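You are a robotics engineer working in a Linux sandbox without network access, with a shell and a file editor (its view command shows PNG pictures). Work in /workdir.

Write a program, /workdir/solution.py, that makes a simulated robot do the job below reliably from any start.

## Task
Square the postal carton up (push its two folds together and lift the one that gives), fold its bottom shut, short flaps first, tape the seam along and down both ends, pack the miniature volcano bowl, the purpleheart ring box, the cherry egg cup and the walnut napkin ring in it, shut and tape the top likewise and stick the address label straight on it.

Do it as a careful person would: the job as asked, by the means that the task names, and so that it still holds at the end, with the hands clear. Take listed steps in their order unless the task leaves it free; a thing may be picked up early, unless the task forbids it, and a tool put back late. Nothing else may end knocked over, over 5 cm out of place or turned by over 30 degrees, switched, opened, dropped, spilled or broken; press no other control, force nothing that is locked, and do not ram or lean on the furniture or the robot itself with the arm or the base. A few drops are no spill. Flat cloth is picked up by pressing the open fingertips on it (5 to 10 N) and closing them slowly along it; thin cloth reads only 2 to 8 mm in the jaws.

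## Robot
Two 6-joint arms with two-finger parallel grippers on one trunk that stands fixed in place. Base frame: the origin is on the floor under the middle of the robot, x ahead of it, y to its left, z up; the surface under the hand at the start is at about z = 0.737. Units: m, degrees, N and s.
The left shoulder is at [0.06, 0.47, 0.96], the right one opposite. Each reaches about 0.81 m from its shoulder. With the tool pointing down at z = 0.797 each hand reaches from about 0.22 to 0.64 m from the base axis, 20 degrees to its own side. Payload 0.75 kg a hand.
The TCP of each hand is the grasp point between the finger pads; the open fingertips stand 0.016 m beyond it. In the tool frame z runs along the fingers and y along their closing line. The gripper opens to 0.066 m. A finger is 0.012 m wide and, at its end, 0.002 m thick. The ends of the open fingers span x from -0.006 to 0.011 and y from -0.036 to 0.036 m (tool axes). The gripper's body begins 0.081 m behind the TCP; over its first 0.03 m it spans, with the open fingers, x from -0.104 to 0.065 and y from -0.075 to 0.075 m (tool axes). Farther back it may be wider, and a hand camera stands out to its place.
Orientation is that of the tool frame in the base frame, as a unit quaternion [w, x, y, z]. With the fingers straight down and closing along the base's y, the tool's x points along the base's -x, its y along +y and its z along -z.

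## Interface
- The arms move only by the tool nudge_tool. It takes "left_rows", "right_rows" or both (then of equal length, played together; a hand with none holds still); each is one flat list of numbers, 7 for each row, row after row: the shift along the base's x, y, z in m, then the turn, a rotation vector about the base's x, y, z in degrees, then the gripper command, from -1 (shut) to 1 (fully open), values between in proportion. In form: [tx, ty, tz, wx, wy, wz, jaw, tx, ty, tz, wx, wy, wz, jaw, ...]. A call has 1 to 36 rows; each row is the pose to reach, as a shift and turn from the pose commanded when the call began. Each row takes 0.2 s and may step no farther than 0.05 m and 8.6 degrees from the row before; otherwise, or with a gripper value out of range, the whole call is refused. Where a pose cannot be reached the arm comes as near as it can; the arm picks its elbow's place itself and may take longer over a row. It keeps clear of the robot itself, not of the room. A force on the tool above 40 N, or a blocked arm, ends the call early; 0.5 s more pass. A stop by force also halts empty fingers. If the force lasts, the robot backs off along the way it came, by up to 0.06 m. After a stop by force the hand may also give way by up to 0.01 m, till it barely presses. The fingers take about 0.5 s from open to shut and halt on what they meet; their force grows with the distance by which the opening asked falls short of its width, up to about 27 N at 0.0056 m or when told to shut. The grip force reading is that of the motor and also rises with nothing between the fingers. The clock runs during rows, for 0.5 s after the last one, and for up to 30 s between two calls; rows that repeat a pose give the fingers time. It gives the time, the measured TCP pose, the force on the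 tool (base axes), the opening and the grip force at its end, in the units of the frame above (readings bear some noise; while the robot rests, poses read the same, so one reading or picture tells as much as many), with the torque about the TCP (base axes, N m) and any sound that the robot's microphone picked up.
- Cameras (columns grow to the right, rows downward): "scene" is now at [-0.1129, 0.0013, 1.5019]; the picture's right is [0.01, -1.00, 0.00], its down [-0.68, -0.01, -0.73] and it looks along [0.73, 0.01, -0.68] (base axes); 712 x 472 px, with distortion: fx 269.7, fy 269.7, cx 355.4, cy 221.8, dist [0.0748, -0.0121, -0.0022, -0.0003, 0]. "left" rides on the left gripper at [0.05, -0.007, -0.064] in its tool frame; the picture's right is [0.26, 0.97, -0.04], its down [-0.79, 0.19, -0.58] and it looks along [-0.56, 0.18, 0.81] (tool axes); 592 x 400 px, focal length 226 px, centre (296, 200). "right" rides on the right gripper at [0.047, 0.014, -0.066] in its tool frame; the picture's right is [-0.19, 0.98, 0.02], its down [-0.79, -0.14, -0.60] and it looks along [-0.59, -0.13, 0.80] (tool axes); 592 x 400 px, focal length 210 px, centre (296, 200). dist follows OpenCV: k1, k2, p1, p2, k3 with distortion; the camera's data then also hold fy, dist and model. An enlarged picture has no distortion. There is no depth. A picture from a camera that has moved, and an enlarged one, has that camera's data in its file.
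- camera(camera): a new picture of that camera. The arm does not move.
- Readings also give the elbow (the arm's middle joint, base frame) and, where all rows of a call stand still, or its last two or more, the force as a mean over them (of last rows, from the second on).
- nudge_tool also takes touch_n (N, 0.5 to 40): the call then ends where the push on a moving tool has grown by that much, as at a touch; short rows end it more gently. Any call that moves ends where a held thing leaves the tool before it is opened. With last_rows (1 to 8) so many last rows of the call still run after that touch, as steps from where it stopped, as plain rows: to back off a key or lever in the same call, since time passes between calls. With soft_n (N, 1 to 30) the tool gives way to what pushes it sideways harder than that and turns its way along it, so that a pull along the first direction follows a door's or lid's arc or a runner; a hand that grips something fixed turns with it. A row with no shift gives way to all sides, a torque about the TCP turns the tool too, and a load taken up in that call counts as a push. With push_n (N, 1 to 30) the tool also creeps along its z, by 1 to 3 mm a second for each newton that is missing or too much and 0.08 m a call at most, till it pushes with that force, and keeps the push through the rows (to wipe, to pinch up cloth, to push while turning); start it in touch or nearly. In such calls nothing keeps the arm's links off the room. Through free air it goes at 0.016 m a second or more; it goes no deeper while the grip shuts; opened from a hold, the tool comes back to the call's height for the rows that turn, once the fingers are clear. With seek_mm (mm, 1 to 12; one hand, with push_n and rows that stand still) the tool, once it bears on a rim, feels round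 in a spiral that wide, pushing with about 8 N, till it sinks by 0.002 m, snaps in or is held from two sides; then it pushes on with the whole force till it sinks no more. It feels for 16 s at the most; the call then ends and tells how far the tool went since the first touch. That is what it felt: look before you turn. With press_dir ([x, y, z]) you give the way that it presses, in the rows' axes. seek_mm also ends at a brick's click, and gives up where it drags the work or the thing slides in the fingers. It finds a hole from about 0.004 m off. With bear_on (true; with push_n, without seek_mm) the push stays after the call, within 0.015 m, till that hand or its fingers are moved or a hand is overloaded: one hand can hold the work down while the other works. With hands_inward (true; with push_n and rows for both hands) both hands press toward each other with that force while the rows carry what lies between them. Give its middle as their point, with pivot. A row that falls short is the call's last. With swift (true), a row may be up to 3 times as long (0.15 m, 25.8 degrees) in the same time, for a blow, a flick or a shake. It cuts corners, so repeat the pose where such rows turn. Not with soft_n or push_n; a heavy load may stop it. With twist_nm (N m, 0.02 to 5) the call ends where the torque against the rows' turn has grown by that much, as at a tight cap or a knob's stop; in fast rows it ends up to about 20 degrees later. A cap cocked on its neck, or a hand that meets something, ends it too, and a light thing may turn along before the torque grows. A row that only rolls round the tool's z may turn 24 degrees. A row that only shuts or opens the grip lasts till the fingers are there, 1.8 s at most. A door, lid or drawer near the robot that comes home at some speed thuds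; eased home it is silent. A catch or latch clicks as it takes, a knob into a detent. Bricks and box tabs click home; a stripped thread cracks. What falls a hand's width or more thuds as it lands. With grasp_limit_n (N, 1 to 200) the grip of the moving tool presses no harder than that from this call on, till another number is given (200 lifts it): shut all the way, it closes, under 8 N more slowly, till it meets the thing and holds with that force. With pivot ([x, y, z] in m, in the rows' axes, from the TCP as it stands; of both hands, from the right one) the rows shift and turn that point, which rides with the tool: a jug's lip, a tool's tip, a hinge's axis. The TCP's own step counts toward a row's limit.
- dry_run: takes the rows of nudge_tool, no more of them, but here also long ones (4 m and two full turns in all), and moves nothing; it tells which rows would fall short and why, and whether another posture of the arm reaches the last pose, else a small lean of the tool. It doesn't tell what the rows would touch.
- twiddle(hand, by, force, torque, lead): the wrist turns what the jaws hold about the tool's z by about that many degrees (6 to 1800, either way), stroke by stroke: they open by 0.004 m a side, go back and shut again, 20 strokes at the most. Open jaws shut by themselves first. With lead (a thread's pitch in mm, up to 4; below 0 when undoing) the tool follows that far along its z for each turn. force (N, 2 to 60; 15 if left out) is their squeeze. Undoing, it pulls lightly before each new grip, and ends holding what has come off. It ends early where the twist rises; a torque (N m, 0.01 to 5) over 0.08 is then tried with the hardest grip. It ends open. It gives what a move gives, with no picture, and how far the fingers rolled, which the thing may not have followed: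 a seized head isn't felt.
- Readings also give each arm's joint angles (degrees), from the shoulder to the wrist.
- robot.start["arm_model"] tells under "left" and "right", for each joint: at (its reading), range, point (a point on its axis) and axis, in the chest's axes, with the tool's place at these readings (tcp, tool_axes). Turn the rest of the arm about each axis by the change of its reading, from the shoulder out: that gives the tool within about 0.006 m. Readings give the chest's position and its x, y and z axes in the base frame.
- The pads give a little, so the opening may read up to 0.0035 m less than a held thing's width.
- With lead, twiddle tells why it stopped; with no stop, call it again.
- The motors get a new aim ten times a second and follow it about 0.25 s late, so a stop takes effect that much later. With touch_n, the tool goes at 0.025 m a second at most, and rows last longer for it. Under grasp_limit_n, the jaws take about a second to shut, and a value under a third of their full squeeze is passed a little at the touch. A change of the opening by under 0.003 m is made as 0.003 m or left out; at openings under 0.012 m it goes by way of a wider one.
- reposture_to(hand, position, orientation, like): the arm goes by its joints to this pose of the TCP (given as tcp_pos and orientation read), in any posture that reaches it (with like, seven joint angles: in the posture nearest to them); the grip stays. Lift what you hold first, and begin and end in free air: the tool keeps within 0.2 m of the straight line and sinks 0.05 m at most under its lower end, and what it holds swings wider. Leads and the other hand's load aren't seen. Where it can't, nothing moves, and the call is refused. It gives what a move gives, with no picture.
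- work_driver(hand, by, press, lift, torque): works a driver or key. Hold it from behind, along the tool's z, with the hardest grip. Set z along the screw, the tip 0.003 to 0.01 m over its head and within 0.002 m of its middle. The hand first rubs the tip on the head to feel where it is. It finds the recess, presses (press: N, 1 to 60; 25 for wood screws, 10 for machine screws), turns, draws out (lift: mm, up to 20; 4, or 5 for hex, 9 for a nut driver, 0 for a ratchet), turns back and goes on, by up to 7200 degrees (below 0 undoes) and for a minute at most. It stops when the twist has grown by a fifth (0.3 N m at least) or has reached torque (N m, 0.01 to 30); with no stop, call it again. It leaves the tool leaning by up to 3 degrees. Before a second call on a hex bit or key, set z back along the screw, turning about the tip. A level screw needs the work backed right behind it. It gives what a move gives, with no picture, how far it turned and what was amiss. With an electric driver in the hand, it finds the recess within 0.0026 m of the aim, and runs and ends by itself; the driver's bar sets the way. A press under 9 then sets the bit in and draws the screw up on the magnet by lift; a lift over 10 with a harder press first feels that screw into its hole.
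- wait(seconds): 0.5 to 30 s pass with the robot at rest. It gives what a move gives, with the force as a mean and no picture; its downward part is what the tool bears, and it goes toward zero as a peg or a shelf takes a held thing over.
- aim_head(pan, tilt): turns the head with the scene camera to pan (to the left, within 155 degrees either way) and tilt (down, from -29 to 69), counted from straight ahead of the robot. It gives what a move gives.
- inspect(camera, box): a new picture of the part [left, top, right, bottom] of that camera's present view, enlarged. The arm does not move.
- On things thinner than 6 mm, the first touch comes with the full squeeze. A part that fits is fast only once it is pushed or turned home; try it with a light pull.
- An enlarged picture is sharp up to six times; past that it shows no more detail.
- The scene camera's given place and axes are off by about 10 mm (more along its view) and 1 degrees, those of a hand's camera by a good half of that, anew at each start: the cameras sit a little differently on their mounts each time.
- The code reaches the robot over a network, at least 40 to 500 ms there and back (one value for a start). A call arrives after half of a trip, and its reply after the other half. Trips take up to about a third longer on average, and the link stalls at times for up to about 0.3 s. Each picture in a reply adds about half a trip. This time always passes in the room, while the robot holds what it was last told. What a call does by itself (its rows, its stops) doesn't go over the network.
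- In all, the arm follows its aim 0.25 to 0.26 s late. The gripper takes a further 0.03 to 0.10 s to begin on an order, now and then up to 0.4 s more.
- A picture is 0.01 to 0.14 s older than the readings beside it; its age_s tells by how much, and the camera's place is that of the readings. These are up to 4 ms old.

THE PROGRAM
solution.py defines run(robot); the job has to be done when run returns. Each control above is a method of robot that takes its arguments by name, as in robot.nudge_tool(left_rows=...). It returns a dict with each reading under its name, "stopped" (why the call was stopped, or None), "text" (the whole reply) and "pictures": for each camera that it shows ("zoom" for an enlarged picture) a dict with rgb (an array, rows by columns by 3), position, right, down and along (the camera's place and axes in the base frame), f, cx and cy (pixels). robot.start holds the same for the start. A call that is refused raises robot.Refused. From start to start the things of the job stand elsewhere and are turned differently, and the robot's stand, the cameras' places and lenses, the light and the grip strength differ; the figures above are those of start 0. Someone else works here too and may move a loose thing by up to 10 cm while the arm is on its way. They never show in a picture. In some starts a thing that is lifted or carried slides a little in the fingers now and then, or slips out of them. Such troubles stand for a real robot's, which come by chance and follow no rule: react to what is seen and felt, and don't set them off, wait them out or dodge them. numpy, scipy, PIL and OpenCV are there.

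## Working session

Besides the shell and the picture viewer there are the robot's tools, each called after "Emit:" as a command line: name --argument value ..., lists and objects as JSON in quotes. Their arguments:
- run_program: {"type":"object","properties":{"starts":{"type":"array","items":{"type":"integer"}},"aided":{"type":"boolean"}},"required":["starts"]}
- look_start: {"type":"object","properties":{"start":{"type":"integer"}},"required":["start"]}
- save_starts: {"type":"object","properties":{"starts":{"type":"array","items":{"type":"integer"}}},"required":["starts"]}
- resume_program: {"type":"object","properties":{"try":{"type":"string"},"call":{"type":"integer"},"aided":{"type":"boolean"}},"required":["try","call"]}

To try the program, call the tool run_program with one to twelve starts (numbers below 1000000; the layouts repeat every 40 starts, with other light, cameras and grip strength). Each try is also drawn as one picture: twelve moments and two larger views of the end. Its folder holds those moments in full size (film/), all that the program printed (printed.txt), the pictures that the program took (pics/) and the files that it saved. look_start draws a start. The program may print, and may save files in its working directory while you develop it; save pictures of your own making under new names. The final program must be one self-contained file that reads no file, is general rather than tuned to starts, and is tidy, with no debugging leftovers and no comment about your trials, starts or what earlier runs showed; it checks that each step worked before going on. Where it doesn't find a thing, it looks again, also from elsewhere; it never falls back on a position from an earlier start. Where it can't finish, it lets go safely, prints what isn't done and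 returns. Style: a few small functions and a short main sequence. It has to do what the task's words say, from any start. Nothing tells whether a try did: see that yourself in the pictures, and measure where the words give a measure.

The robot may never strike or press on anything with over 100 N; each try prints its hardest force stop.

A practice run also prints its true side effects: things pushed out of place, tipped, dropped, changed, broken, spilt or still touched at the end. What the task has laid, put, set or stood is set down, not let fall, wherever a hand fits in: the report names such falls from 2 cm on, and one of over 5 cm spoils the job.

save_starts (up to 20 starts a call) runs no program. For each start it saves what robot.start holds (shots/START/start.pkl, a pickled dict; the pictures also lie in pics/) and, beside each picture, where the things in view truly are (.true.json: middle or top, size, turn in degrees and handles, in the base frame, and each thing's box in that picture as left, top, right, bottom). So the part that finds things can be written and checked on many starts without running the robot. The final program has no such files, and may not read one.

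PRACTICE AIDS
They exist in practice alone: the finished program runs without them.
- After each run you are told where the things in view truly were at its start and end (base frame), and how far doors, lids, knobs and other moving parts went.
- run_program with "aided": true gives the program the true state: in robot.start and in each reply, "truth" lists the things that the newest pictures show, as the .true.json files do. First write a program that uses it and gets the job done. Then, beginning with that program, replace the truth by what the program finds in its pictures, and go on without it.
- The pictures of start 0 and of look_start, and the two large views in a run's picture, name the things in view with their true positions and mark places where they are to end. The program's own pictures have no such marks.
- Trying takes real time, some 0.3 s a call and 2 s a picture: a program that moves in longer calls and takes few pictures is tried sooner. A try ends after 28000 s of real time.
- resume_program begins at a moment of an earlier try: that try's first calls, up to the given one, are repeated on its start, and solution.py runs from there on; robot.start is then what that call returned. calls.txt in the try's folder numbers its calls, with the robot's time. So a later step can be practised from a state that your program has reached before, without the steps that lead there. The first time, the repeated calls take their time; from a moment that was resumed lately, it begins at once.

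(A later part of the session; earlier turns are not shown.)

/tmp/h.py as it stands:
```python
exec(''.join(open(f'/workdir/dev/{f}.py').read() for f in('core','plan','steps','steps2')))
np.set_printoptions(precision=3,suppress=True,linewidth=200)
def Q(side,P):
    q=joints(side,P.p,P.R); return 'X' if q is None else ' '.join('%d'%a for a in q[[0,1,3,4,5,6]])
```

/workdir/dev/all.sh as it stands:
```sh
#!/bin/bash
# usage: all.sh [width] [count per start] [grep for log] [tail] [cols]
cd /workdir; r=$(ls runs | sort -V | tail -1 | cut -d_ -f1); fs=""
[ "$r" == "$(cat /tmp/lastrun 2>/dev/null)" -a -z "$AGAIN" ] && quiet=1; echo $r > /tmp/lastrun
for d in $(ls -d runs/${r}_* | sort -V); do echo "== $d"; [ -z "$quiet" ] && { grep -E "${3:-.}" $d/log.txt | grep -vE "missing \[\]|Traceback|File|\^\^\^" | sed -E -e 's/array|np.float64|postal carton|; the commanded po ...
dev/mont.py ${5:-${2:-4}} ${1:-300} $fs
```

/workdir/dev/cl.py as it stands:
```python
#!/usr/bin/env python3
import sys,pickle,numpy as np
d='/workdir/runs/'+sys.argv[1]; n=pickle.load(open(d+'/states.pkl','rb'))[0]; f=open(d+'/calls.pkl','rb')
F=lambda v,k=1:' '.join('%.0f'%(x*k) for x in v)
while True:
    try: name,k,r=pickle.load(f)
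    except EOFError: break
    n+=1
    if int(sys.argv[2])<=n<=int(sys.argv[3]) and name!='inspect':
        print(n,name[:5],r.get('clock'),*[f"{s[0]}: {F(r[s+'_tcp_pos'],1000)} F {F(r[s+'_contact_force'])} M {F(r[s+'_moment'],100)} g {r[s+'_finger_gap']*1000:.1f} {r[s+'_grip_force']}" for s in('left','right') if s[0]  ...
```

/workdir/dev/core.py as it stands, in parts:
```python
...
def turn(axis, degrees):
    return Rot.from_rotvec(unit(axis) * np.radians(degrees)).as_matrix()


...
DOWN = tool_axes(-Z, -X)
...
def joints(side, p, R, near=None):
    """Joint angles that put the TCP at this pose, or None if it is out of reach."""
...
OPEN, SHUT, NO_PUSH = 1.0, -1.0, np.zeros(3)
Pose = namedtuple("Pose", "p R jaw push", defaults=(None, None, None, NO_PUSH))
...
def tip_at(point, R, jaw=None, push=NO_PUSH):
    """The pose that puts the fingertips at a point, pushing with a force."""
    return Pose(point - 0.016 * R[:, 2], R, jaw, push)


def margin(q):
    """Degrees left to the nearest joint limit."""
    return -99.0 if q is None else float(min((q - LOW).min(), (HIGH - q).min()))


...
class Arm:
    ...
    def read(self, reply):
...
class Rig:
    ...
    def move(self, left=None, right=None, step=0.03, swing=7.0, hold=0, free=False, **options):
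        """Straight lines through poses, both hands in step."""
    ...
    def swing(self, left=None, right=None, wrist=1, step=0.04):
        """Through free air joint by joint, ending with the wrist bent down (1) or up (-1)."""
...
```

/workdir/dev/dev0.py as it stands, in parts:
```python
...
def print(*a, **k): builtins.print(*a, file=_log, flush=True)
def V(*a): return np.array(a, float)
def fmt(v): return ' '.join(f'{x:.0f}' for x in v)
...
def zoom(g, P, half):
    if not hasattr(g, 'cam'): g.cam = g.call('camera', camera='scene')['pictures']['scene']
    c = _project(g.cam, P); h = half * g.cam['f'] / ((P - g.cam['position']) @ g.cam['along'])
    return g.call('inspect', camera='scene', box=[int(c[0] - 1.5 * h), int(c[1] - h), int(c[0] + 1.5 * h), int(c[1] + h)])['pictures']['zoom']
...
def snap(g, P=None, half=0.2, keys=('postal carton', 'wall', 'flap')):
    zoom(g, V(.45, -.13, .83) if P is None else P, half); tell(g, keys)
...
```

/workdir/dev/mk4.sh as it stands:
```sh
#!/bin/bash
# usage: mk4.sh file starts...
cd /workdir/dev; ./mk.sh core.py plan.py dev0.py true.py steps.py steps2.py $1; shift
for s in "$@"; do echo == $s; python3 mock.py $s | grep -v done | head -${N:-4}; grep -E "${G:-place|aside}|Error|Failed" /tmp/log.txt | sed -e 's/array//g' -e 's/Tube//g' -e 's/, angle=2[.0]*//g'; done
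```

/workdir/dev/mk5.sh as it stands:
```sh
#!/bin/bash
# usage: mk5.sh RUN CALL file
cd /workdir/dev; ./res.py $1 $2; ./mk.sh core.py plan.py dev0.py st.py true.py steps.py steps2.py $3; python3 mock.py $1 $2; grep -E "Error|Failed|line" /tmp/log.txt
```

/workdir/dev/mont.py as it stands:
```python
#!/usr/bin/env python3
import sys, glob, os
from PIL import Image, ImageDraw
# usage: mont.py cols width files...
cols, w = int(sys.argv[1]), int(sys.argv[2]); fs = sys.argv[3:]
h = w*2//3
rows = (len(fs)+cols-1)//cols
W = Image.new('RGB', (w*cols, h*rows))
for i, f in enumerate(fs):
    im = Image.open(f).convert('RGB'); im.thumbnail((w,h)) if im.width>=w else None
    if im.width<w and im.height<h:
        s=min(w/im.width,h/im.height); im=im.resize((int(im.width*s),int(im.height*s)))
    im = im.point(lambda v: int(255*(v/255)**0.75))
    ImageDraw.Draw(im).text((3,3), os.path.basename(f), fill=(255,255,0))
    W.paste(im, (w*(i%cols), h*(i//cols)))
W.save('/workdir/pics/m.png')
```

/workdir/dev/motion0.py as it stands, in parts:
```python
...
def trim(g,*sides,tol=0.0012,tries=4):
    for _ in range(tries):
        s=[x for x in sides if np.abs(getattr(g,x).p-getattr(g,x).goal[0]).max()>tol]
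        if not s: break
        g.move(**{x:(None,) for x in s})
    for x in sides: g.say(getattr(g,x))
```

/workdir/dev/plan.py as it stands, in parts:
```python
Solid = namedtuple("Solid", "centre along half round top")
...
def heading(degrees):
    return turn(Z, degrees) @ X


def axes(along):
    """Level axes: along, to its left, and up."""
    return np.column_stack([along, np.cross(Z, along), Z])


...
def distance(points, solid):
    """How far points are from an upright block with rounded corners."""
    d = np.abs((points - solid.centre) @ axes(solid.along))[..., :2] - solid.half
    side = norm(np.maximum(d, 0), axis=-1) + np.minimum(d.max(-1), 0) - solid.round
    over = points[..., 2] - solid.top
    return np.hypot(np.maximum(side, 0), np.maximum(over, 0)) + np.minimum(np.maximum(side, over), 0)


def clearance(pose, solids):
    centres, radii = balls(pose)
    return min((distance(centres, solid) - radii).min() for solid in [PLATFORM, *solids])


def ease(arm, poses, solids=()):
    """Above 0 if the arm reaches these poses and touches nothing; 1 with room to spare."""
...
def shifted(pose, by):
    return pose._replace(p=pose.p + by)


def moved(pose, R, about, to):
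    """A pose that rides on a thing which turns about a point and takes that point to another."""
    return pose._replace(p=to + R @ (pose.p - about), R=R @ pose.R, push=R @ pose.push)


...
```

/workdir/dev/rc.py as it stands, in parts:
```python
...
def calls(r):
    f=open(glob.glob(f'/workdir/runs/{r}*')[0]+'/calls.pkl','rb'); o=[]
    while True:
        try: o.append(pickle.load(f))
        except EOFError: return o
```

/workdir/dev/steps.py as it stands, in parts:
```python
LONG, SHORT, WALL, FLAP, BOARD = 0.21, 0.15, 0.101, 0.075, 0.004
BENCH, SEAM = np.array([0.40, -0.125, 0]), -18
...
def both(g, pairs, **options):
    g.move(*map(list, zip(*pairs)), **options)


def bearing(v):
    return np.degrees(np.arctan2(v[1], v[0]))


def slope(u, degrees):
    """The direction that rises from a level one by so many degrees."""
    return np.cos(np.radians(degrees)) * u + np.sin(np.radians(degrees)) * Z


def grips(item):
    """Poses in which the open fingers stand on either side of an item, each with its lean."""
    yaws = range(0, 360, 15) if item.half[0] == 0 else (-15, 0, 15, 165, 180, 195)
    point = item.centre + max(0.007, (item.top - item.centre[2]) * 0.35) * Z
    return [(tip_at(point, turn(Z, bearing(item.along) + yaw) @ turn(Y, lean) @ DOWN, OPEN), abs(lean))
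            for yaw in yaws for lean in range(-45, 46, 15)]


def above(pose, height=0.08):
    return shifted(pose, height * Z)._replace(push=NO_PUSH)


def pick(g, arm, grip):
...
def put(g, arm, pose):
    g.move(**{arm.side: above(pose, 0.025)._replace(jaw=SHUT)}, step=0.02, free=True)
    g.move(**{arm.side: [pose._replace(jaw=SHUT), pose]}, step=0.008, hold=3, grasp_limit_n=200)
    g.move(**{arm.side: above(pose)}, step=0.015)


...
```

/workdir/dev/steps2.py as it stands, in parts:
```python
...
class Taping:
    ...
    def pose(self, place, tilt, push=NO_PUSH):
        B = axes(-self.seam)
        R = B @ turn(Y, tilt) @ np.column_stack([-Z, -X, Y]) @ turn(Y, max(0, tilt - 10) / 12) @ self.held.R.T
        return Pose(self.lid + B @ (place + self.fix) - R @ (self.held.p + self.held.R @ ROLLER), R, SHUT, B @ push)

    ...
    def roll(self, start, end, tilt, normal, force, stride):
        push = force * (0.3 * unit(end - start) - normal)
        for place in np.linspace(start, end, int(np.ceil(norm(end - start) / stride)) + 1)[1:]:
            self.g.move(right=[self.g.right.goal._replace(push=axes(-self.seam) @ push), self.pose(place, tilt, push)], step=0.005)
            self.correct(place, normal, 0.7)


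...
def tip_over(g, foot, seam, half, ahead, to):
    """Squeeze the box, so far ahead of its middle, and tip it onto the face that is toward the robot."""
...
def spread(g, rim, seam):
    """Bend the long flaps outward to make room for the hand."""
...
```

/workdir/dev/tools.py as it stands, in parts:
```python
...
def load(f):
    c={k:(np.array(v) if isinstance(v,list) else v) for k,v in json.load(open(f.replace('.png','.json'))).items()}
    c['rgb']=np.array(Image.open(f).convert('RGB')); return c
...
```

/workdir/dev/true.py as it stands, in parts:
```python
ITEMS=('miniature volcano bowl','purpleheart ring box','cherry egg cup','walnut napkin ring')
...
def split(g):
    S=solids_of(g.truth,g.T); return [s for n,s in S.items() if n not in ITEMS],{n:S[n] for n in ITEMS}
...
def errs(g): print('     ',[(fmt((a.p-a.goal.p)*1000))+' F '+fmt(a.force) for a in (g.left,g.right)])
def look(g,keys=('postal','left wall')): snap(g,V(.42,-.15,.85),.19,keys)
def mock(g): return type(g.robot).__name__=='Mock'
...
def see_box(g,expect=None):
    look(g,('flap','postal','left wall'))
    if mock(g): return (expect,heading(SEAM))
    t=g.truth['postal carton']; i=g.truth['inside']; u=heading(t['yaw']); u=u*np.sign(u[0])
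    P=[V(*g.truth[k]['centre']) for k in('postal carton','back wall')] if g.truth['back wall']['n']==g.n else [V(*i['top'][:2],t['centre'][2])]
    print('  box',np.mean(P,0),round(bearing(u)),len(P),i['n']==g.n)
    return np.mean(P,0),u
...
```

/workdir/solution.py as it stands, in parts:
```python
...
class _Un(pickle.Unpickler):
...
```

View /workdir/pics/m.png

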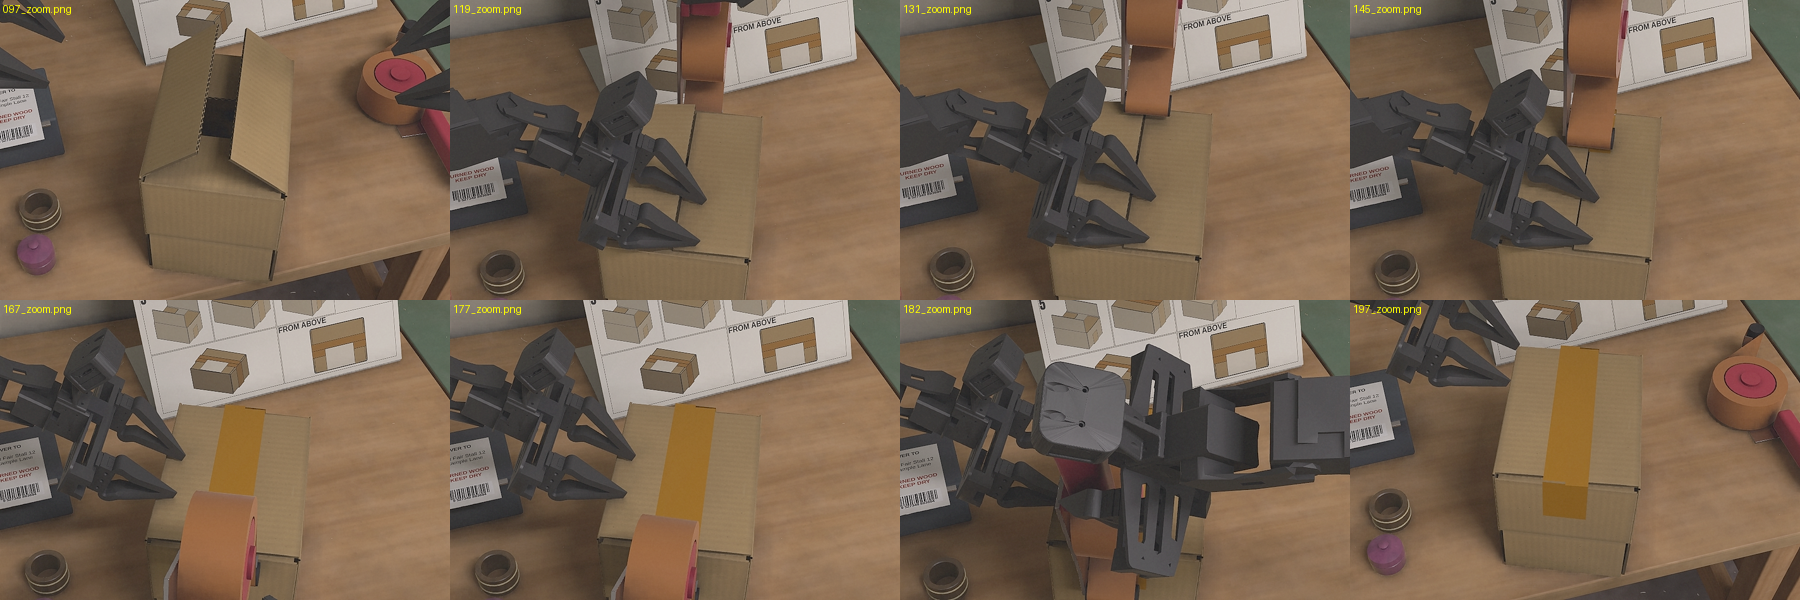

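```bash
cd /workdir/dev
cat > /tmp/p.py <<'E'
exec(open('/tmp/h.py').read())
T=.74; foot=np.array([.40,-.125,T]); e=heading(SEAM); n=np.cross(Z,e)
def walls(foot,e,out=28):
    n=np.cross(Z,e); rim=foot[2]+2*BOARD+WALL; S=[]
    for s in (1,-1):
        S.append(Solid(foot+s*(LONG+BOARD)/2*e,e,(0,SHORT/2),BOARD/2,rim+FLAP))
        for r in (0,.025,.05,.075):
            d=r*slope(s*n,90-out); S.append(Solid(foot+s*(SHORT+BOARD)/2*n+d,e,(LONG/2,0),BOARD/2,rim+d[2]))
    return S
W=walls(foot,e)
for lean in (0,10,20,30):
  for yaw in (-45,-30,-15,0,15,30,45):
    R=turn(Z,SEAM-90+yaw)@turn(Y,lean)@DOWN; out=[]
    for nn in (-.046,-.03,-.015,0,.015,.03,.046):
        ok=[ee for ee in np.arange(-.07,.071,.005) if min(clearance(tip_at(foot+ee*e+nn*n+(.028+h)*Z,R,.75),W) for h in (0,.03,.06))>.005]
        out.append('%3.0f:%-3.0f'%(ok[0]*1000,ok[-1]*1000) if ok else '   -   ')
    print(lean,'%4d'%yaw,*out,'|',Q('right',tip_at(foot+.028*Z,R)),'|',Q('right',tip_at(foot+.22*Z,R)))
E
python3 /tmp/p.py
```

```text
0  -45    -       -       -    -10:35  -10:35     -       -    | 45 39 84 0 55 -161 | 45 26 69 0 84 -161
0  -30    -       -       -       -    -30:30     -       -    | 45 39 84 0 55 -176 | 45 26 69 0 84 -176
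0  -15    -       -       -       -       -       -       -    | 45 39 84 0 55 168 | 45 26 69 0 84 168
0    0    -       -       -       -       -       -       -    | 45 39 84 0 55 153 | 45 26 69 0 84 153
0   15    -       -       -       -       -       -       -    | 45 39 84 0 55 138 | 45 26 69 0 84 138
0   30    -       -       -       -    -30:25     -       -    | 45 39 84 0 55 123 | 45 26 69 0 84 123
0   45    -       -       -    -35:10  -35:10     -       -    | 45 39 84 0 55 108 | 45 26 69 0 84 108
10  -45    -       -       -       -       -       -       -    | 46 34 95 -5 40 -156 | 46 18 81 -3 70 -159
10  -30    -       -       -       -       -       -       -    | 45 34 96 -1 39 -175 | 45 18 81 0 69 -176
10  -15    -       -       -       -       -       -       -    | 44 34 95 3 40 165 | 44 18 81 2 70 166
10    0    -       -       -       -       -       -       -    | 43 34 94 7 41 146 | 43 19 80 5 71 150
10   15    -       -       -       -       -       -       -    | 42 35 93 10 44 128 | 42 20 78 7 73 133
10   30    -       -       -       -       -       -       -    | 41 36 91 11 47 111 | 41 21 76 8 76 117
10   45    -       -       -       -       -       -       -    | 41 38 88 12 51 96 | 41 23 73 9 80 102
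20  -45    -       -       -       -       -       -       -    | 48 31 104 -16 26 -144 | 48 12 91 -8 56 -154
20  -30    -       -       -       -       -       -       -    | 46 30 105 -3 23 -173 | 46 11 93 -1 54 -175
20  -15    -       -       -       -       -       -       -    | 43 30 105 11 24 157 | 43 12 92 5 55 163
20    0    -       -       -       -       -       -       -    | 40 31 103 21 29 131 | 40 13 90 11 58 144
20   15    -       -       -       -       -       -       -    | 38 33 100 25 35 112 | 38 15 87 16 63 126
20   30    -       -       -       -       -       -       -    | 37 35 95 26 42 96 | 37 18 82 19 70 110
20   45    -       -       -       -       -       -       -    | 36 38 90 25 50 83 | 36 22 77 20 77 95
30  -45    -       -       -       -       -       -       -    | 50 29 112 -49 15 -110 | 50 8 101 -16 43 -146
30  -30    -       -       -       -       -       -       -    | 46 28 114 -17 7 -158 | 46 6 103 -3 39 -173
30  -15    -       -       -       -       -       -       -    | 42 28 113 42 10 125 | 42 7 102 11 41 158
30    0    -       -       -       -       -       -       -    | 38 30 110 51 20 100 | 38 9 100 22 47 134
30   15    -       -       -       -       -       -       -    | 35 32 106 49 31 87 | 35 12 95 28 55 115
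30   30    -       -       -       -       -       -       -    | 33 35 99 44 41 78 | 33 17 88 30 65 100
30   45    -       -       -       -       -       -       -    | 32 39 92 38 52 70 | 32 22 80 30 75 88
```

```bash
cd /workdir/dev; sed -i 's/for lean in (0,10,20,30)/for lean in (-10,-17,-24,-30)/; s/for yaw in (-45,-30,-15,0,15,30,45)/for yaw in (-20,0,20,40,180)/' /tmp/p.py; python3 /tmp/p.py
```

```text
-10  -20    -       -    -30:15     -       -       -       -    | 45 46 72 -1 71 174 | 45 35 54 -1 100 173
-10    0    -       -    -20:20     -       -       -       -    | 47 45 73 -4 69 157 | 47 34 56 -4 98 154
-10   20    -       -    -15:30     -       -       -       -    | 48 44 76 -7 66 139 | 48 32 59 -6 95 136
-10   40    -    -20:30  -20:30  -20:30     -       -       -    | 49 42 79 -9 62 122 | 49 29 63 -8 91 117
-10  180    -       -       -       -    -20:20     -       -    | 43 34 94 7 41 -33 | 43 19 80 5 71 -29
-17  -20    -    -35:10  -35:10     -       -       -       -    | 46 52 62 -1 82 174 | 46 42 41 -1 112 173
-17    0    -    -20:20     -       -       -       -       -    | 48 50 64 -6 80 158 | 48 41 45 -7 109 154
-17   20    -    -10:35  -10:35     -       -       -       -    | 50 48 69 -11 75 142 | 50 37 51 -11 103 136
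-17   40    -    -10:45  -10:45     -       -       -       -    | 51 45 75 -15 68 126 | 51 32 59 -14 95 119
-17  180    -       -       -       -       -    -20:20     -    | 41 32 101 15 32 -42 | 41 15 87 9 62 -33
-24  -20 -40:5   -40:5      -       -       -       -       -    | 46 59 50 -2 94 174 | 46 56 18 -2 129 173
-24    0 -20:20  -20:20     -       -       -       -       -    | 49 57 54 -8 91 158 | 49 50 30 -10 121 153
-24   20  -5:40   -5:40     -       -       -       -       -    | 52 53 61 -15 84 144 | 52 43 43 -16 111 136
-24   40    -      0:55    0:55     -       -       -       -    | 54 48 71 -20 74 130 | 54 36 55 -20 100 120
-24  180    -       -       -       -       -    -20:20  -20:20  | 39 30 106 30 24 -58 | 39 11 94 15 54 -39
-30  -20 -40:0   -40:0      -       -       -       -       -    | 46 66 36 -2 106 174 | X
-30    0 -20:20     -       -       -       -       -       -    | 50 63 42 -10 101 158 | X
-30   20   0:40    0:40     -       -       -       -       -    | 53 57 54 -18 92 144 | 53 49 33 -21 119 134
-30   40    -     10:65     -       -       -       -       -    | 56 51 66 -24 80 132 | 56 39 51 -25 105 120
-30  180    -       -       -       -       -       -    -20:20  | 38 30 110 51 20 -79 | 38 9 100 22 47 -45
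```

```bash
cd /workdir/dev; cat > steps3.py <<'E'


def open_box(foot, seam):
    """The upright box with its long flaps spread, as blocks."""
    return [Solid(foot, seam, (LONG / 2 + BOARD, SHORT / 2 + out), 0.0, foot[2] + WALL + FLAP + 2 * BOARD) for out in (0.04,)]


def packing_grip(g, item, solids):
    """The right hand's best grip on an item, leaning as it must in the box, and how easy it is."""
    poses = [pose for pose, _ in grips(item, [-20])]
    eases = [min(ease(g.right, [pose, above(pose)], solids), 0.8) - abs(joints("right", pose.p, pose.R)[6]) / 1000
             if margin(joints("right", pose.p, pose.R)) > 0 else -9 for pose in poses]
    return poses[np.argmax(eases)], max(eases)


def shift_item(item, yaw, spot):
    return item._replace(centre=spot, along=turn(Z, yaw) @ item.along)


def pass_on(g, item, solids):
    """With the left hand, put an item where the right one can take it."""
    def score(pose):
        return min(ease(g.left, [pose, above(pose)], solids), 0.7)
    grip, _ = max(grips(item), key=lambda c: score(c[0]) - c[1] / 150)
    spots = [np.array([x, y, item.centre[2]]) for x in np.arange(0.30, 0.41, 0.02) for y in np.arange(0, 0.13, 0.02)]
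    spot = max(spots, key=lambda p: min(packing_grip(g, item._replace(centre=p, along=heading(65), half=(1e-3, 0)), solids)[1],
                                       *((distance(p, s._replace(top=9)) - 0.035) / 0.02 for s in solids)) - p[0])
    yaws = range(-90, 91, 30) if item.half[0] == 0 else 65 - bearing(item.along) + np.array([0, 180])
    place = max((moved(grip, turn(Z, yaw), item.centre, spot) for yaw in yaws), key=lambda pose: score(pose) - norm(pose.R - grip.R) / 30)
    print('pass', item.centre, spot, score(grip), score(place))
    if pick(g, g.left, grip):
        g.swing(above(place)._replace(jaw=SHUT))
        put(g, g.left, place)


def put_in(g, item, grip, foot, seam, along, row):
    """Lower an item into the box, so far along the seam, in its left (1) or right (-1) half."""
    R = turn(Z, bearing(seam) + row * (90 - 20 * np.sign(along))) @ turn(Y, -20) @ DOWN
    place = moved(grip, R @ grip.R.T, item.centre, foot + axes(seam) @ (along, 0.031 * row, 2 * BOARD + 0.002))
    if not pick(g, g.right, grip):
        return False
    jaw = min(1, (g.right.gap + 0.011) / 0.033 - 1)
    g.move(right=shifted(g.right.goal, 0.125 * Z))
    g.swing(right=above(place, 0.195)._replace(jaw=SHUT))
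    g.move(right=above(place, 0.09)._replace(jaw=SHUT), step=0.02, free=True); look(g)
    g.move(right=[place._replace(jaw=SHUT), place._replace(jaw=jaw)], step=0.012, hold=3, grasp_limit_n=200); errs(g); look(g)
    g.move(right=above(g.right.goal, 0.195), step=0.02)
    return True
E
python3 - <<'E'
s=open('steps.py').read()
s=s.replace("def grips(item):","def grips(item, leans=range(-45, 46, 15)):").replace("for lean in range(-45, 46, 15)]","for lean in leans]")
open('steps.py','w').write(s)
E
sed -i 's/steps2.py/steps2.py steps3.py/' mk4.sh mk5.sh; sed -i "s/'steps2')/'steps2','steps3')/" /tmp/h.py
cat > e7.py <<'E'

def flip(g,c,u):
    c=V(*c[:2],g.T); B=g.bench.centre; e=heading(SEAM)
    tip_over(g,c,u,.109,.012,B-.025*e); c=B-.02*e; snap(g,c+.13*Z,.15)
    if not mock(g): c=(V(*g.truth['postal carton']['centre'])+V(*g.truth['back wall']['centre']))/2; print(c,B-.02*e); c[2]=g.T
    tip_over(g,c,e,.0545,.032,B-.02*e); c,u=see_box(g,B+.0545*Z)
    both(g,[[above(a.goal,.08) for a in (g.left,g.right)]])
    spread(g,c+(WALL/2-.003)*Z,u); return see_box(g,c)
def pack(g,c,u):
    foot=V(*c[:2],g.T); slots={ITEMS[0]:(-.038,1),ITEMS[1]:(-.028,-1),ITEMS[2]:(.028,1),ITEMS[3]:(.036,-1)}
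    LP,RP=Pose(V(.32,.3,1.0),DOWN),Pose(V(.33,-.25,1.03),DOWN)
    g.swing(LP,RP); zoom(g,V(.4,.12,.75),.14)
    for n in sorted(ITEMS,key=lambda n:norm(split(g)[1][n].centre[:2]-(.06,-.47))):
        for _ in range(3):
            fixed,items=split(g); solids=fixed+open_box(foot,u)+[s for k,s in items.items() if k!=n and k in slots]
            grip,ok=packing_grip(g,items[n],solids); print(n,items[n].centre,ok)
            if ok>.2: put_in(g,items[n],grip,foot,u,*slots.pop(n)); c,u=see_box(g,c); foot=V(*c[:2],g.T); break
            pass_on(g,items[n],solids); g.swing(LP); zoom(g,V(.4,.12,.75),.14)
            if mock(g): g.truth[n]['centre'][:2]=.3,.08; g.truth[n]['yaw']=65
    for n in ITEMS: t=g.truth[n]; print(n,fmt((V(*t['centre'])-foot)@axes(u)*1000),t.get('tilt'))
    return c,u
def main(g):
    g.verbose=False; c,u=see_box(g,V(.42,-.13,.87)); c,u=flip(g,c,u); c,u=pack(g,c,u)
E
./mk5.sh 073_start23 164 e7.py; grep -E "pass|bowl|box|ring|cup" /tmp/log.txt | grep -v " T "
```

```text
/workdir/runs/073_start23 164
mock done
purpleheart ring box [0.367 0.11  0.746] 0.5269340983786159
walnut napkin ring [0.436 0.104 0.746] -9
pass [0.436 0.104 0.746] [0.3   0.12  0.746] 0.7 0.7
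walnut napkin ring [0.3   0.08  0.746] 0.738148488450107
miniature volcano bowl [0.308 0.203 0.746] -9
pass [0.308 0.203 0.746] [0.3   0.12  0.746] 0.7 0.7
miniature volcano bowl [0.3   0.08  0.746] -0.4185710499303844
pass [0.3   0.08  0.746] [0.3   0.12  0.746] 0.7 0.7
miniature volcano bowl [0.3   0.08  0.746] -0.4185710499303844
pass [0.3   0.08  0.746] [0.3   0.12  0.746] 0.7 0.7
cherry egg cup [0.395 0.184 0.746] -9
pass [0.395 0.184 0.746] [0.36  0.12  0.746] 0.7 0.7
cherry egg cup [0.3   0.08  0.746] 0.2986100606213103
miniature volcano bowl -158 164 11 0
purpleheart ring box -104 213 21 0
cherry egg cup -158 164 21 0
walnut napkin ring -158 164 16 0
```

Emit:
resume_program --try "073_start23" --call 164 --aided true

```text
start 23: the program ran to its end; ended at 545 s after 140 calls; force stops 0; side effects: none; picture: runs/074_start23/film.png
truly, at the start (base frame, m): postal carton middle [0.464, -0.086, 0.748], turned -92.0 degrees; miniature volcano bowl middle [0.308, 0.203, 0.757], turned 6.0 degrees; postal carton inside top [0.42, -0.085, 0.825], turned -92.0 degrees; purpleheart ring box middle [0.367, 0.11, 0.767], turned -79.0 degrees; cherry egg cup middle [0.395, 0.184, 0.767], turned 90.0 degrees; walnut napkin ring middle [0.436, 0.104, 0.762], turned -62.0 degrees; address label middle [0.56, 0.132, 0.821], turned -82.0 degrees; jaw screw middle [0.415, 0.323, 0.78], turned 167.0 degrees; jaw screw middle [0.37, 0.333, 0.78], turned 167.0 degrees; red hex key middle [0.557, 0.29, 0.803], turned -103.0 degrees; jaw screw middle [0.459, 0.313, 0.78], turned 167.0 degrees; postal carton front bottom flap middle [0.376, -0.083, 0.748], turned to 0.0 degrees (shut 90.0, open 0.0); postal carton left bottom flap middle [0.381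, -0.053, 0.754], turned to 0.0 degrees (shut 90.0, open 0.0); postal carton back bottom flap middle [0.37, -0.233, 0.757], turned to 0.0 degrees (shut 90.0, open 0.0); jaw screw middle [0.504, 0.302, 0.78], turned 167.0 degrees; screw rack middle [0.459, 0.313, 0.765], turned -103.0 degrees
truly, at the end (base frame, m): postal carton middle [0.418, -0.064, 0.798], turned -16.0 degrees; miniature volcano bowl middle [0.318, 0.102, 0.757], turned 69.0 degrees; postal carton inside top [0.397, -0.137, 0.754], turned -16.0 degrees; purpleheart ring box middle [0.284, 0.142, 0.767], turned -76.0 degrees; cherry egg cup middle [0.4, 0.1, 0.767], turned 146.0 degrees; walnut napkin ring middle [0.373, 0.14, 0.762], turned -61.0 degrees; address label middle [0.56, 0.132, 0.821], turned -82.0 degrees; postal carton back top flap middle [0.374, -0.235, 0.88], turned to -37.0 degrees (shut 90.0, open 0.0); postal carton left top flap middle [0.296, -0.109, 0.883], turned to -0.0 degrees (shut 90.0, open 0.0); postal carton right top flap middle [0.501, -0.167, 0.883], turned to 1.0 degrees (shut 90.0, open 0.0); postal carton back wall middle [0.38, -0.213, 0.798], turned to 91.7 degrees (shut 90.0, open 0.0); jaw screw middle [0.459, 0.313, 0.78], turned 167.0 degrees; postal carton front top flap middle [0.424, -0.042, 0.88], turned to -35.8 degrees (shut 90.0, open 0.0); postal carton left wall middle [0.296, -0.109, 0.798], turned to 88.3 degrees (shut 90.0, open 0.0); screw rack middle [0.459, 0.313, 0.765], turned -103.0 degrees; red hex key middle [0.557, 0.29, 0.803], turned -103.0 degrees
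truly, parts that move: postal carton front bottom flap turns from 90 (shut) to 0 (open) degrees: 0 at the start, 0 to 90.4 on the way, 90.3 at the end; postal carton left bottom flap turns from 90 (shut) to 0 (open) degrees: 0 at the start, 0 to 90.8 on the way, 90 at the end; postal carton back bottom flap turns from 90 (shut) to 0 (open) degrees: 0 at the start, 0 to 90.4 on the way, 90.2 at the end; postal carton back wall turns from 90 (shut) to 0 (open) degrees: 91.8 at the start, 91.6 to 91.8 on the way, 91.7 at the end; postal carton right bottom flap turns from 90 (shut) to 0 (open) degrees: 90.7 at the start, 90 to 90.8 on the way, 90 at the end; postal carton right wall turns from 90 (shut) to 0 (open) degrees: 88.2 at the start, 88.2 to 88.4 on the way, 88.3 at the end; postal carton back top flap turns from 90 (shut) to 0 (open) degrees: 0.9 at the start, -66.8 to 3.7 on the way, -37 at the end; postal carton left wall turns from 90 (shut) to 0 (open) degrees: 88.2 at the start, 88.2 to 88.3 on the way, 88.3 at the end
```

```bash
cd /workdir; dev/all.sh 450 4 '^[^T]*$|F ' 4 4; f=($(ls runs/074*/pics/*zoom.png)); n=${#f[@]}; dev/mont.py 4 450 ${f[4]} ${f[6]} ${f[8]} ${f[9]} ${f[13]} ${f[17]} ${f[n-2]} ${f[n-1]}
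```

```text
== runs/074_start23
 -0 2 3 F -3 3 3, 1 1 -0 F -1 0 2]
 0.386 -0.1195 0.8545] 0.381 -0.1188 0.746 ]
 -3 1 5 F -2 3 3, 0 -1 -0 F -2 0 3]
 box 0.4035 -0.126 0.798 ] -18 2 False
 -7 2 1 F 0 -6 6, -1 0 -1 F 2 5 5]
 box 0.403 -0.1165 0.798 ] -18 2 False
purpleheart ring box 0.367 0.11 0.746] 0.0461
pass 0.367 0.11 0.746] 0.3 0.12 0.746] 0.7 0.7
purpleheart ring box 0.381 0.106 0.746] -0.0115
pass 0.381 0.106 0.746] 0.3 0.12 0.746] 0.7 0.7
purpleheart ring box 0.388 0.111 0.746] -0.3036
pass 0.388 0.111 0.746] 0.3 0.12 0.746] 0.6850 0.7
walnut napkin ring 0.437 0.104 0.746] -9
pass 0.437 0.104 0.746] 0.38 0.12 0.746] 0.7 0.5947
walnut napkin ring 0.376 0.119 0.746] 0.1299
pass 0.376 0.119 0.746] 0.38 0.12 0.746] 0.7 0.7
walnut napkin ring 0.382 0.121 0.746] -9
pass 0.382 0.121 0.746] 0.38 0.12 0.746] 0.7 0.7
miniature volcano bowl 0.308 0.203 0.746] -9
pass 0.308 0.203 0.746] 0.32 0.08 0.746] 0.7 -1.3840
miniature volcano bowl 0.319 0.076 0.746] -1.3200
pass 0.319 0.076 0.746] 0.32 0.1 0.746] 0.6290 -0.6953
miniature volcano bowl 0.321 0.105 0.746] -0.2554
pass 0.321 0.105 0.746] 0.32 0.1 0.746] 0.0871 0.1880
cherry egg cup 0.395 0.184 0.746] -9
pass 0.395 0.184 0.746] 0.3 0.06 0.746] 0.7 0.6276
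cherry egg cup 0.299 0.06 0.746] 0.1763
pass 0.299 0.06 0.746] 0.4 0.08 0.746] 0.5473 0.2265
cherry egg cup 0.388 0.094 0.746] -0.5339
pass 0.388 0.094 0.746] 0.4 0.1 0.746] 0.7 0.7
miniature volcano bowl -148 182 11 0
purpleheart ring box -193 209 21 0
cherry egg cup -70 205 21 0
walnut napkin ring -108 235 16 0
```

View /workdir/pics/m.png

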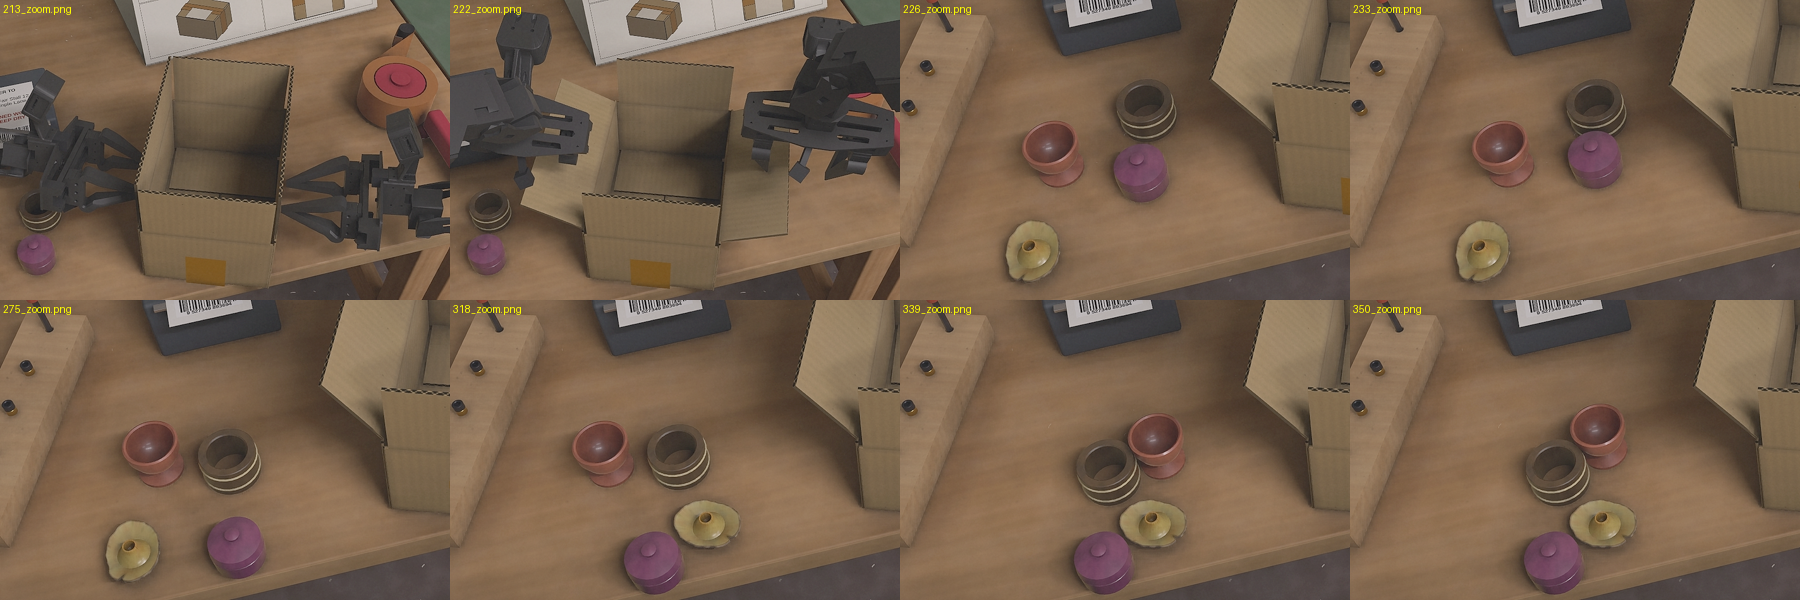

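```bash
cd /workdir; python3 - <<'E'
import pickle,numpy as np
from scipy.spatial.transform import Rotation as Rot
d='runs/074_start23'; n=pickle.load(open(d+'/states.pkl','rb'))[0]; f=open(d+'/calls.pkl','rb')
F=lambda v,k=1:' '.join('%.0f'%(x*k) for x in v); show=0
while True:
    try: name,k,r=pickle.load(f)
    except EOFError: break
    n+=1
    if k.get('grasp_limit_n')==15: show=2
    if show and name=='nudge_tool':
        show-=1; R=Rot.from_quat(np.roll(r['left_orientation'],-1)).as_matrix(); p=np.array(r['left_tcp_pos'])
        t=r.get('truth') or []; t=t['things'] if isinstance(t,dict) else t
        it=min([x for x in t if 'centre' in x],key=lambda x:np.linalg.norm(np.array(x['centre'][:2])-p[:2]),default=None)
        print(n,F(p,1000),'x',F(R[:,0],100),'z',F(R[:,2],100),'gap',r['left_finger_gap'],r['left_grip_force'],'F',F(r['left_contact_force']),it and (it['name'][:8],F((np.array(it['centre'])-p)@R,1000)), list(r.keys())[-3:] if n<196 else '')
E
ls runs/074_start23/pics | head -30 | tr '\n' ' '
```

```text
193 363 107 794 x -76 65 2 z -6 -4 -100 gap 0.0 25.4 F -2 7 22 ('purplehe', '-12 -4 28') ['chest axes', 'head pan, tilt', 'truth']
194 345 104 854 x -73 68 6 z -9 -1 -100 gap 0.066 0.0 F 0 0 -3 ('purplehe', '-31 32 83') ['chest axes', 'head pan, tilt', 'truth']
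199 362 100 776 x -89 -44 9 z -9 -2 -100 gap 0.0 14.3 F -2 2 2 ('purplehe', '-29 -2 6') 
200 361 101 854 x -90 -42 9 z -10 -2 -100 gap 0.066 0.0 F -0 -1 -3 ('purplehe', '-37 -4 83') 
206 389 107 776 x 90 34 27 z 26 9 -96 gap 0.0437 13.0 F 0 1 4 ('purplehe', '-3 2 9') 
207 386 104 851 x 91 33 26 z 25 7 -97 gap 0.0437 13.1 F 1 -0 -4 ('purplehe', '-3 1 9') 
217 438 104 771 x -48 88 0 z -0 0 -100 gap 0.0489 15.7 F 1 1 1 ('walnut n', '1 -2 9') 
218 440 101 849 x -48 88 -1 z 1 -1 -100 gap 0.0489 16.2 F 0 0 -3 ('walnut n', '1 -2 9') 
227 376 120 772 x -71 -70 -0 z -0 0 -100 gap 0.0486 12.4 F 0 0 2 ('walnut n', '-0 -1 10') 
228 376 117 853 x -71 -70 0 z 0 -1 -100 gap 0.0486 12.6 F -1 0 -4 ('walnut n', '-1 -1 9') 
237 379 121 772 x -72 -69 -0 z 0 0 -100 gap 0.0484 16.1 F 0 -1 1 ('walnut n', '-2 -2 10') 
238 380 119 852 x -72 -69 0 z -1 0 -100 gap 0.0484 15.5 F 0 0 -4 ('walnut n', '-3 -1 9') 
247 309 203 766 x -99 15 -0 z 0 -0 -100 gap 0.0445 13.4 F -0 1 5 ('miniatur', '1 -3 9') 
248 308 202 849 x -99 16 1 z -1 -0 -100 gap 0.0445 13.0 F -1 0 -3 ('miniatur', '1 -3 9') 
257 319 76 768 x -27 -96 0 z -0 0 -100 gap 0.0419 12.7 F 2 -0 1 ('miniatur', '-3 0 11') 
258 318 75 849 x -27 -96 0 z 0 -0 -100 gap 0.0419 13.2 F 0 0 -2 ('miniatur', '-4 1 11') 
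267 320 103 766 x -2 -96 -26 z 0 26 -96 gap 0.0432 15.8 F -0 1 1 ('miniatur', '-1 2 10') 
268 320 100 848 x -2 -97 -26 z 0 26 -97 gap 0.0432 15.3 F -0 0 -2 ('miniatur', '-2 2 10') 
277 394 184 776 x 1 -100 -0 z -0 0 -100 gap 0.0416 13.0 F -0 -0 2 ('cherry e', '-1 1 9') 
278 394 182 856 x 0 -100 0 z 0 -0 -100 gap 0.0416 12.8 F -1 -1 -3 ('cherry e', '-2 1 8') 
287 298 64 777 x 27 93 -26 z -7 -25 -97 gap 0.0429 12.8 F 1 -0 2 ('cherry e', '-2 1 9') 
288 298 64 855 x 27 93 -26 z -7 -24 -97 gap 0.0429 13.4 F 0 0 -3 ('cherry e', '-2 1 8') 
297 388 95 775 x 47 -88 -1 z -0 1 -100 gap 0.0424 12.7 F 1 -0 4 ('cherry e', '1 2 8') 
298 388 92 855 x 47 -88 0 z 0 -0 -100 gap 0.0424 12.1 F -0 1 -3 ('cherry e', '1 1 9') 
198_zoom.json 198_zoom.png 199_scene.json 199_scene.png 200_zoom.json 200_zoom.png 205_zoom.json 205_zoom.png 208_zoom.json 208_zoom.png 213_zoom.json 213_zoom.png 215_zoom.json 215_zoom.png 222_zoom.json 222_zoom.png 224_zoom.json 224_zoom.png 226_zoom.json 226_zoom.png 233_zoom.json 233_zoom.png 240_zoom.json 240_zoom.png 253_zoom.json 253_zoom.png 264_zoom.json 264_zoom.png 275_zoom.json 275_zoom.png 
```

```bash
cd /workdir; sed -i "s/ g {r\[s+'_finger_gap'\]/ q {F(r[s+'_joint angles'])} g {r[s+'_finger_gap']/" dev/cl.py; dev/cl.py 074_start23 181 207 l
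```

```text
181 nudge 301.9 l: 422 29 1017 F -0 0 -4 M -7 -3 8 q 32 34 0 74 74 74 -83 g 53.0 0.1
182 nudge 306.7 l: 425 -16 980 F 2 -1 2 M 8 5 -5 q 60 36 0 58 -25 63 50 g 66.0 0.1
183 nudge 308.1 l: 421 -32 912 F 1 -1 2 M 8 6 2 q 62 42 0 61 -30 56 57 g 66.0 0.1
184 nudge 311.3 l: 436 27 886 F 0 -7 7 M -22 19 3 q 57 34 0 80 -32 44 58 g 66.0 0.1
185 wait 316.9 l: 436 27 886 F 0 -6 6 M -12 10 3 q 57 34 0 80 -32 44 58 g 66.0 0.6
187 nudge 318.8 l: 424 -13 976 F 0 0 -3 M -6 -4 3 q 60 36 0 58 -26 64 50 g 66.0 0.2
189 nudge 321.7 l: 304 289 1000 F 3 -3 1 M 0 -9 4 q 34 -8 0 111 5 79 33 g 66.0 0.1
191 nudge 324.3 l: 375 127 859 F -3 4 0 M 7 6 0 q 49 31 0 85 -5 67 5 g 66.0 0.2
192 nudge 325.5 l: 351 106 819 F 1 -1 2 M 7 0 0 q 49 34 0 87 5 61 5 g 66.0 0.1
193 nudge 332.5 l: 363 107 794 F -2 7 22 M 9 -2 5 q 48 37 0 88 5 56 5 g 0.0 25.4
194 nudge 334.7 l: 345 104 854 F 0 0 -3 M -3 -9 -1 q 50 31 0 86 5 67 5 g 66.0 0.0
195 nudge 336.6 l: 303 290 1000 F 2 -2 1 M -2 -10 -8 q 33 -8 0 111 5 80 32 g 66.0 0.1
197 nudge 339.1 l: 360 100 856 F -3 5 0 M 8 -1 -9 q 49 33 0 82 5 68 71 g 66.0 0.0
198 nudge 340.1 l: 362 100 819 F 1 -1 2 M 1 8 2 q 49 36 0 84 5 62 72 g 66.0 0.0
199 nudge 346.2 l: 362 100 776 F -2 2 2 M -3 -7 1 q 49 41 0 85 6 57 72 g 0.0 14.3
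200 nudge 348.4 l: 361 101 854 F -0 -1 -3 M 0 -11 0 q 49 33 0 82 5 68 72 g 66.0 0.0
201 nudge 350.4 l: 304 288 1002 F 3 -3 2 M -6 -5 9 q 33 -8 0 110 5 80 32 g 66.0 0.0
203 nudge 355.6 l: 394 134 882 F -4 4 -1 M 0 5 13 q 51 25 0 90 -17 60 -80 g 66.0 0.0
204 nudge 356.8 l: 396 106 858 F -4 5 1 M 3 6 11 q 54 31 0 87 -20 57 -97 g 66.0 0.1
205 nudge 357.8 l: 393 107 818 F 1 -1 1 M 6 3 -2 q 54 34 0 89 -20 52 -94 g 66.0 0.0
206 nudge 361.6 l: 389 107 776 F 0 1 4 M 4 -1 3 q 54 39 0 89 -21 48 -92 g 43.7 13.0
207 nudge 363.4 l: 386 104 851 F 1 -0 -4 M -4 -7 8 q 54 31 0 87 -17 58 -97 g 43.7 13.1
```

```bash
cd /workdir; cat > /tmp/q.py <<'E'
import os; os.chdir('/tmp')
src=open('/workdir/runs/074_start23/solution.py').read(); exec(src)
import builtins; print=builtins.print
f=open('/workdir/runs/074_start23/states.pkl','rb'); S={}
while True:
    try: n,b=pickle.load(f); S[n]=b
    except EOFError: break
for n in list(range(181,208))+[211,215,216,217,218]:
    a=_Un(io.BytesIO(S[n])).load()['left']
    print(n,'goal',fmt(joints('left',a.goal.p,a.goal.R,a.q)),'| sent',fmt(joints('left',a.sent.p,a.sent.R,a.q)),'| read',fmt(a.q),'| trim',a.trim[:,4].round(1))
E
python3 /tmp/q.py
```

```text
181 goal 32 33 0 74 74 72 -84 | sent 31 32 0 73 75 74 -83 | read 32 34 0 74 74 74 -83 | trim [0.3 0.5]
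182 goal 60 36 0 58 -26 61 50 | sent 61 35 0 58 -26 62 51 | read 60 36 0 58 -25 63 50 | trim [ 0.1 -0.3]
183 goal 62 42 0 61 -29 54 56 | sent 62 41 0 61 -30 56 57 | read 62 42 0 61 -30 56 57 | trim [0.2 0.1]
184 goal 56 35 0 80 -32 41 58 | sent 55 34 0 80 -33 44 58 | read 57 34 0 80 -32 44 58 | trim [0.2 0.1]
185 goal 56 35 0 80 -32 41 58 | sent 55 34 0 80 -33 44 58 | read 57 34 0 80 -32 44 58 | trim [0.2 0.1]
186 goal 56 35 0 80 -32 41 58 | sent 55 34 0 80 -33 44 58 | read 57 34 0 80 -32 44 58 | trim [0.2 0.1]
187 goal 60 36 0 58 -26 61 50 | sent 61 34 0 57 -26 64 49 | read 60 36 0 58 -26 64 50 | trim [0.2 0.1]
188 goal 60 36 0 58 -26 61 50 | sent 61 34 0 57 -26 64 49 | read 60 36 0 58 -26 64 50 | trim [0.2 0.1]
189 goal 33 -8 0 111 0 77 33 | sent 33 -9 0 110 5 80 33 | read 34 -8 0 111 5 79 33 | trim [-0.1 -0.7]
190 goal 33 -8 0 111 0 77 33 | sent 33 -9 0 110 5 80 33 | read 34 -8 0 111 5 79 33 | trim [-0.1 -0.7]
191 goal 50 30 0 86 -0 64 1 | sent 50 30 0 85 -5 66 5 | read 49 31 0 85 -5 67 5 | trim [ 0.7 -0.4]
192 goal 50 34 0 88 0 58 1 | sent 50 34 0 87 5 61 5 | read 49 34 0 87 5 61 5 | trim [ 0.4 -1.2]
193 goal 50 39 0 89 0 53 1 | sent 50 38 0 89 5 55 5 | read 48 37 0 88 5 56 5 | trim [ 0.4 -1.2]
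194 goal 50 30 0 86 0 64 1 | sent 50 29 0 85 5 67 5 | read 50 31 0 86 5 67 5 | trim [ 0.4 -1.2]
195 goal 33 -8 0 111 0 77 33 | sent 33 -9 0 111 5 80 33 | read 33 -8 0 111 5 80 32 | trim [ 0.2 -1.9]
196 goal 33 -8 0 111 0 77 33 | sent 33 -9 0 111 5 80 33 | read 33 -8 0 111 5 80 32 | trim [ 0.2 -1.9]
197 goal 49 33 0 82 0 66 72 | sent 49 32 0 81 5 68 72 | read 49 33 0 82 5 68 71 | trim [-0.1 -2.5]
198 goal 49 36 0 84 0 60 72 | sent 49 36 0 84 5 62 72 | read 49 36 0 84 5 62 72 | trim [-0.3 -2.5]
199 goal 49 40 0 85 0 55 72 | sent 49 40 0 85 5 57 72 | read 49 41 0 85 6 57 72 | trim [-0.3 -2.5]
200 goal 49 33 0 82 0 66 72 | sent 49 31 0 81 5 68 72 | read 49 33 0 82 5 68 72 | trim [-0.3 -2.5]
201 goal 33 -8 0 111 0 77 33 | sent 33 -9 0 110 5 80 31 | read 33 -8 0 110 5 80 32 | trim [-0.6 -2.5]
202 goal 33 -8 0 111 0 77 33 | sent 33 -9 0 110 5 80 31 | read 33 -8 0 110 5 80 32 | trim [-0.6 -2.5]
203 goal 51 25 0 91 -14 62 -79 | sent 51 25 0 90 -17 60 -80 | read 51 25 0 90 -17 60 -80 | trim [-0.6 -2.5]
204 goal 54 30 0 87 -17 59 -97 | sent 54 30 0 87 -20 57 -98 | read 54 31 0 87 -20 57 -97 | trim [-0.3 -1.8]
205 goal 54 34 0 89 -18 54 -95 | sent 54 34 0 89 -20 52 -94 | read 54 34 0 89 -20 52 -94 | trim [-0.1 -1. ]
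206 goal 54 39 0 90 -19 49 -93 | sent 54 38 0 90 -21 48 -92 | read 54 39 0 89 -21 48 -92 | trim [-0.1 -1. ]
207 goal 54 30 0 87 -17 59 -97 | sent 54 29 0 87 -17 58 -97 | read 54 31 0 87 -17 58 -97 | trim [-0.1 -1. ]
211 goal 63 22 0 102 -18 56 -86 | sent 63 20 0 102 -18 54 -86 | read 63 22 0 102 -18 54 -86 | trim [ 0.2 -0.1]
215 goal 44 41 0 68 -0 71 -17 | sent 45 40 0 67 0 72 -17 | read 44 41 0 68 0 72 -17 | trim [-0.1 -0.2]
216 goal 44 44 0 70 0 66 -17 | sent 44 43 0 70 0 66 -17 | read 44 44 0 70 0 66 -17 | trim [-0.2 -0.3]
217 goal 44 48 0 71 -0 61 -17 | sent 44 47 0 71 -0 61 -17 | read 44 48 0 70 -0 62 -17 | trim [-0.2 -0.3]
218 goal 44 41 0 68 -0 71 -17 | sent 44 39 0 67 -0 71 -17 | read 44 42 0 67 -0 71 -17 | trim [-0.2 -0.3]
```

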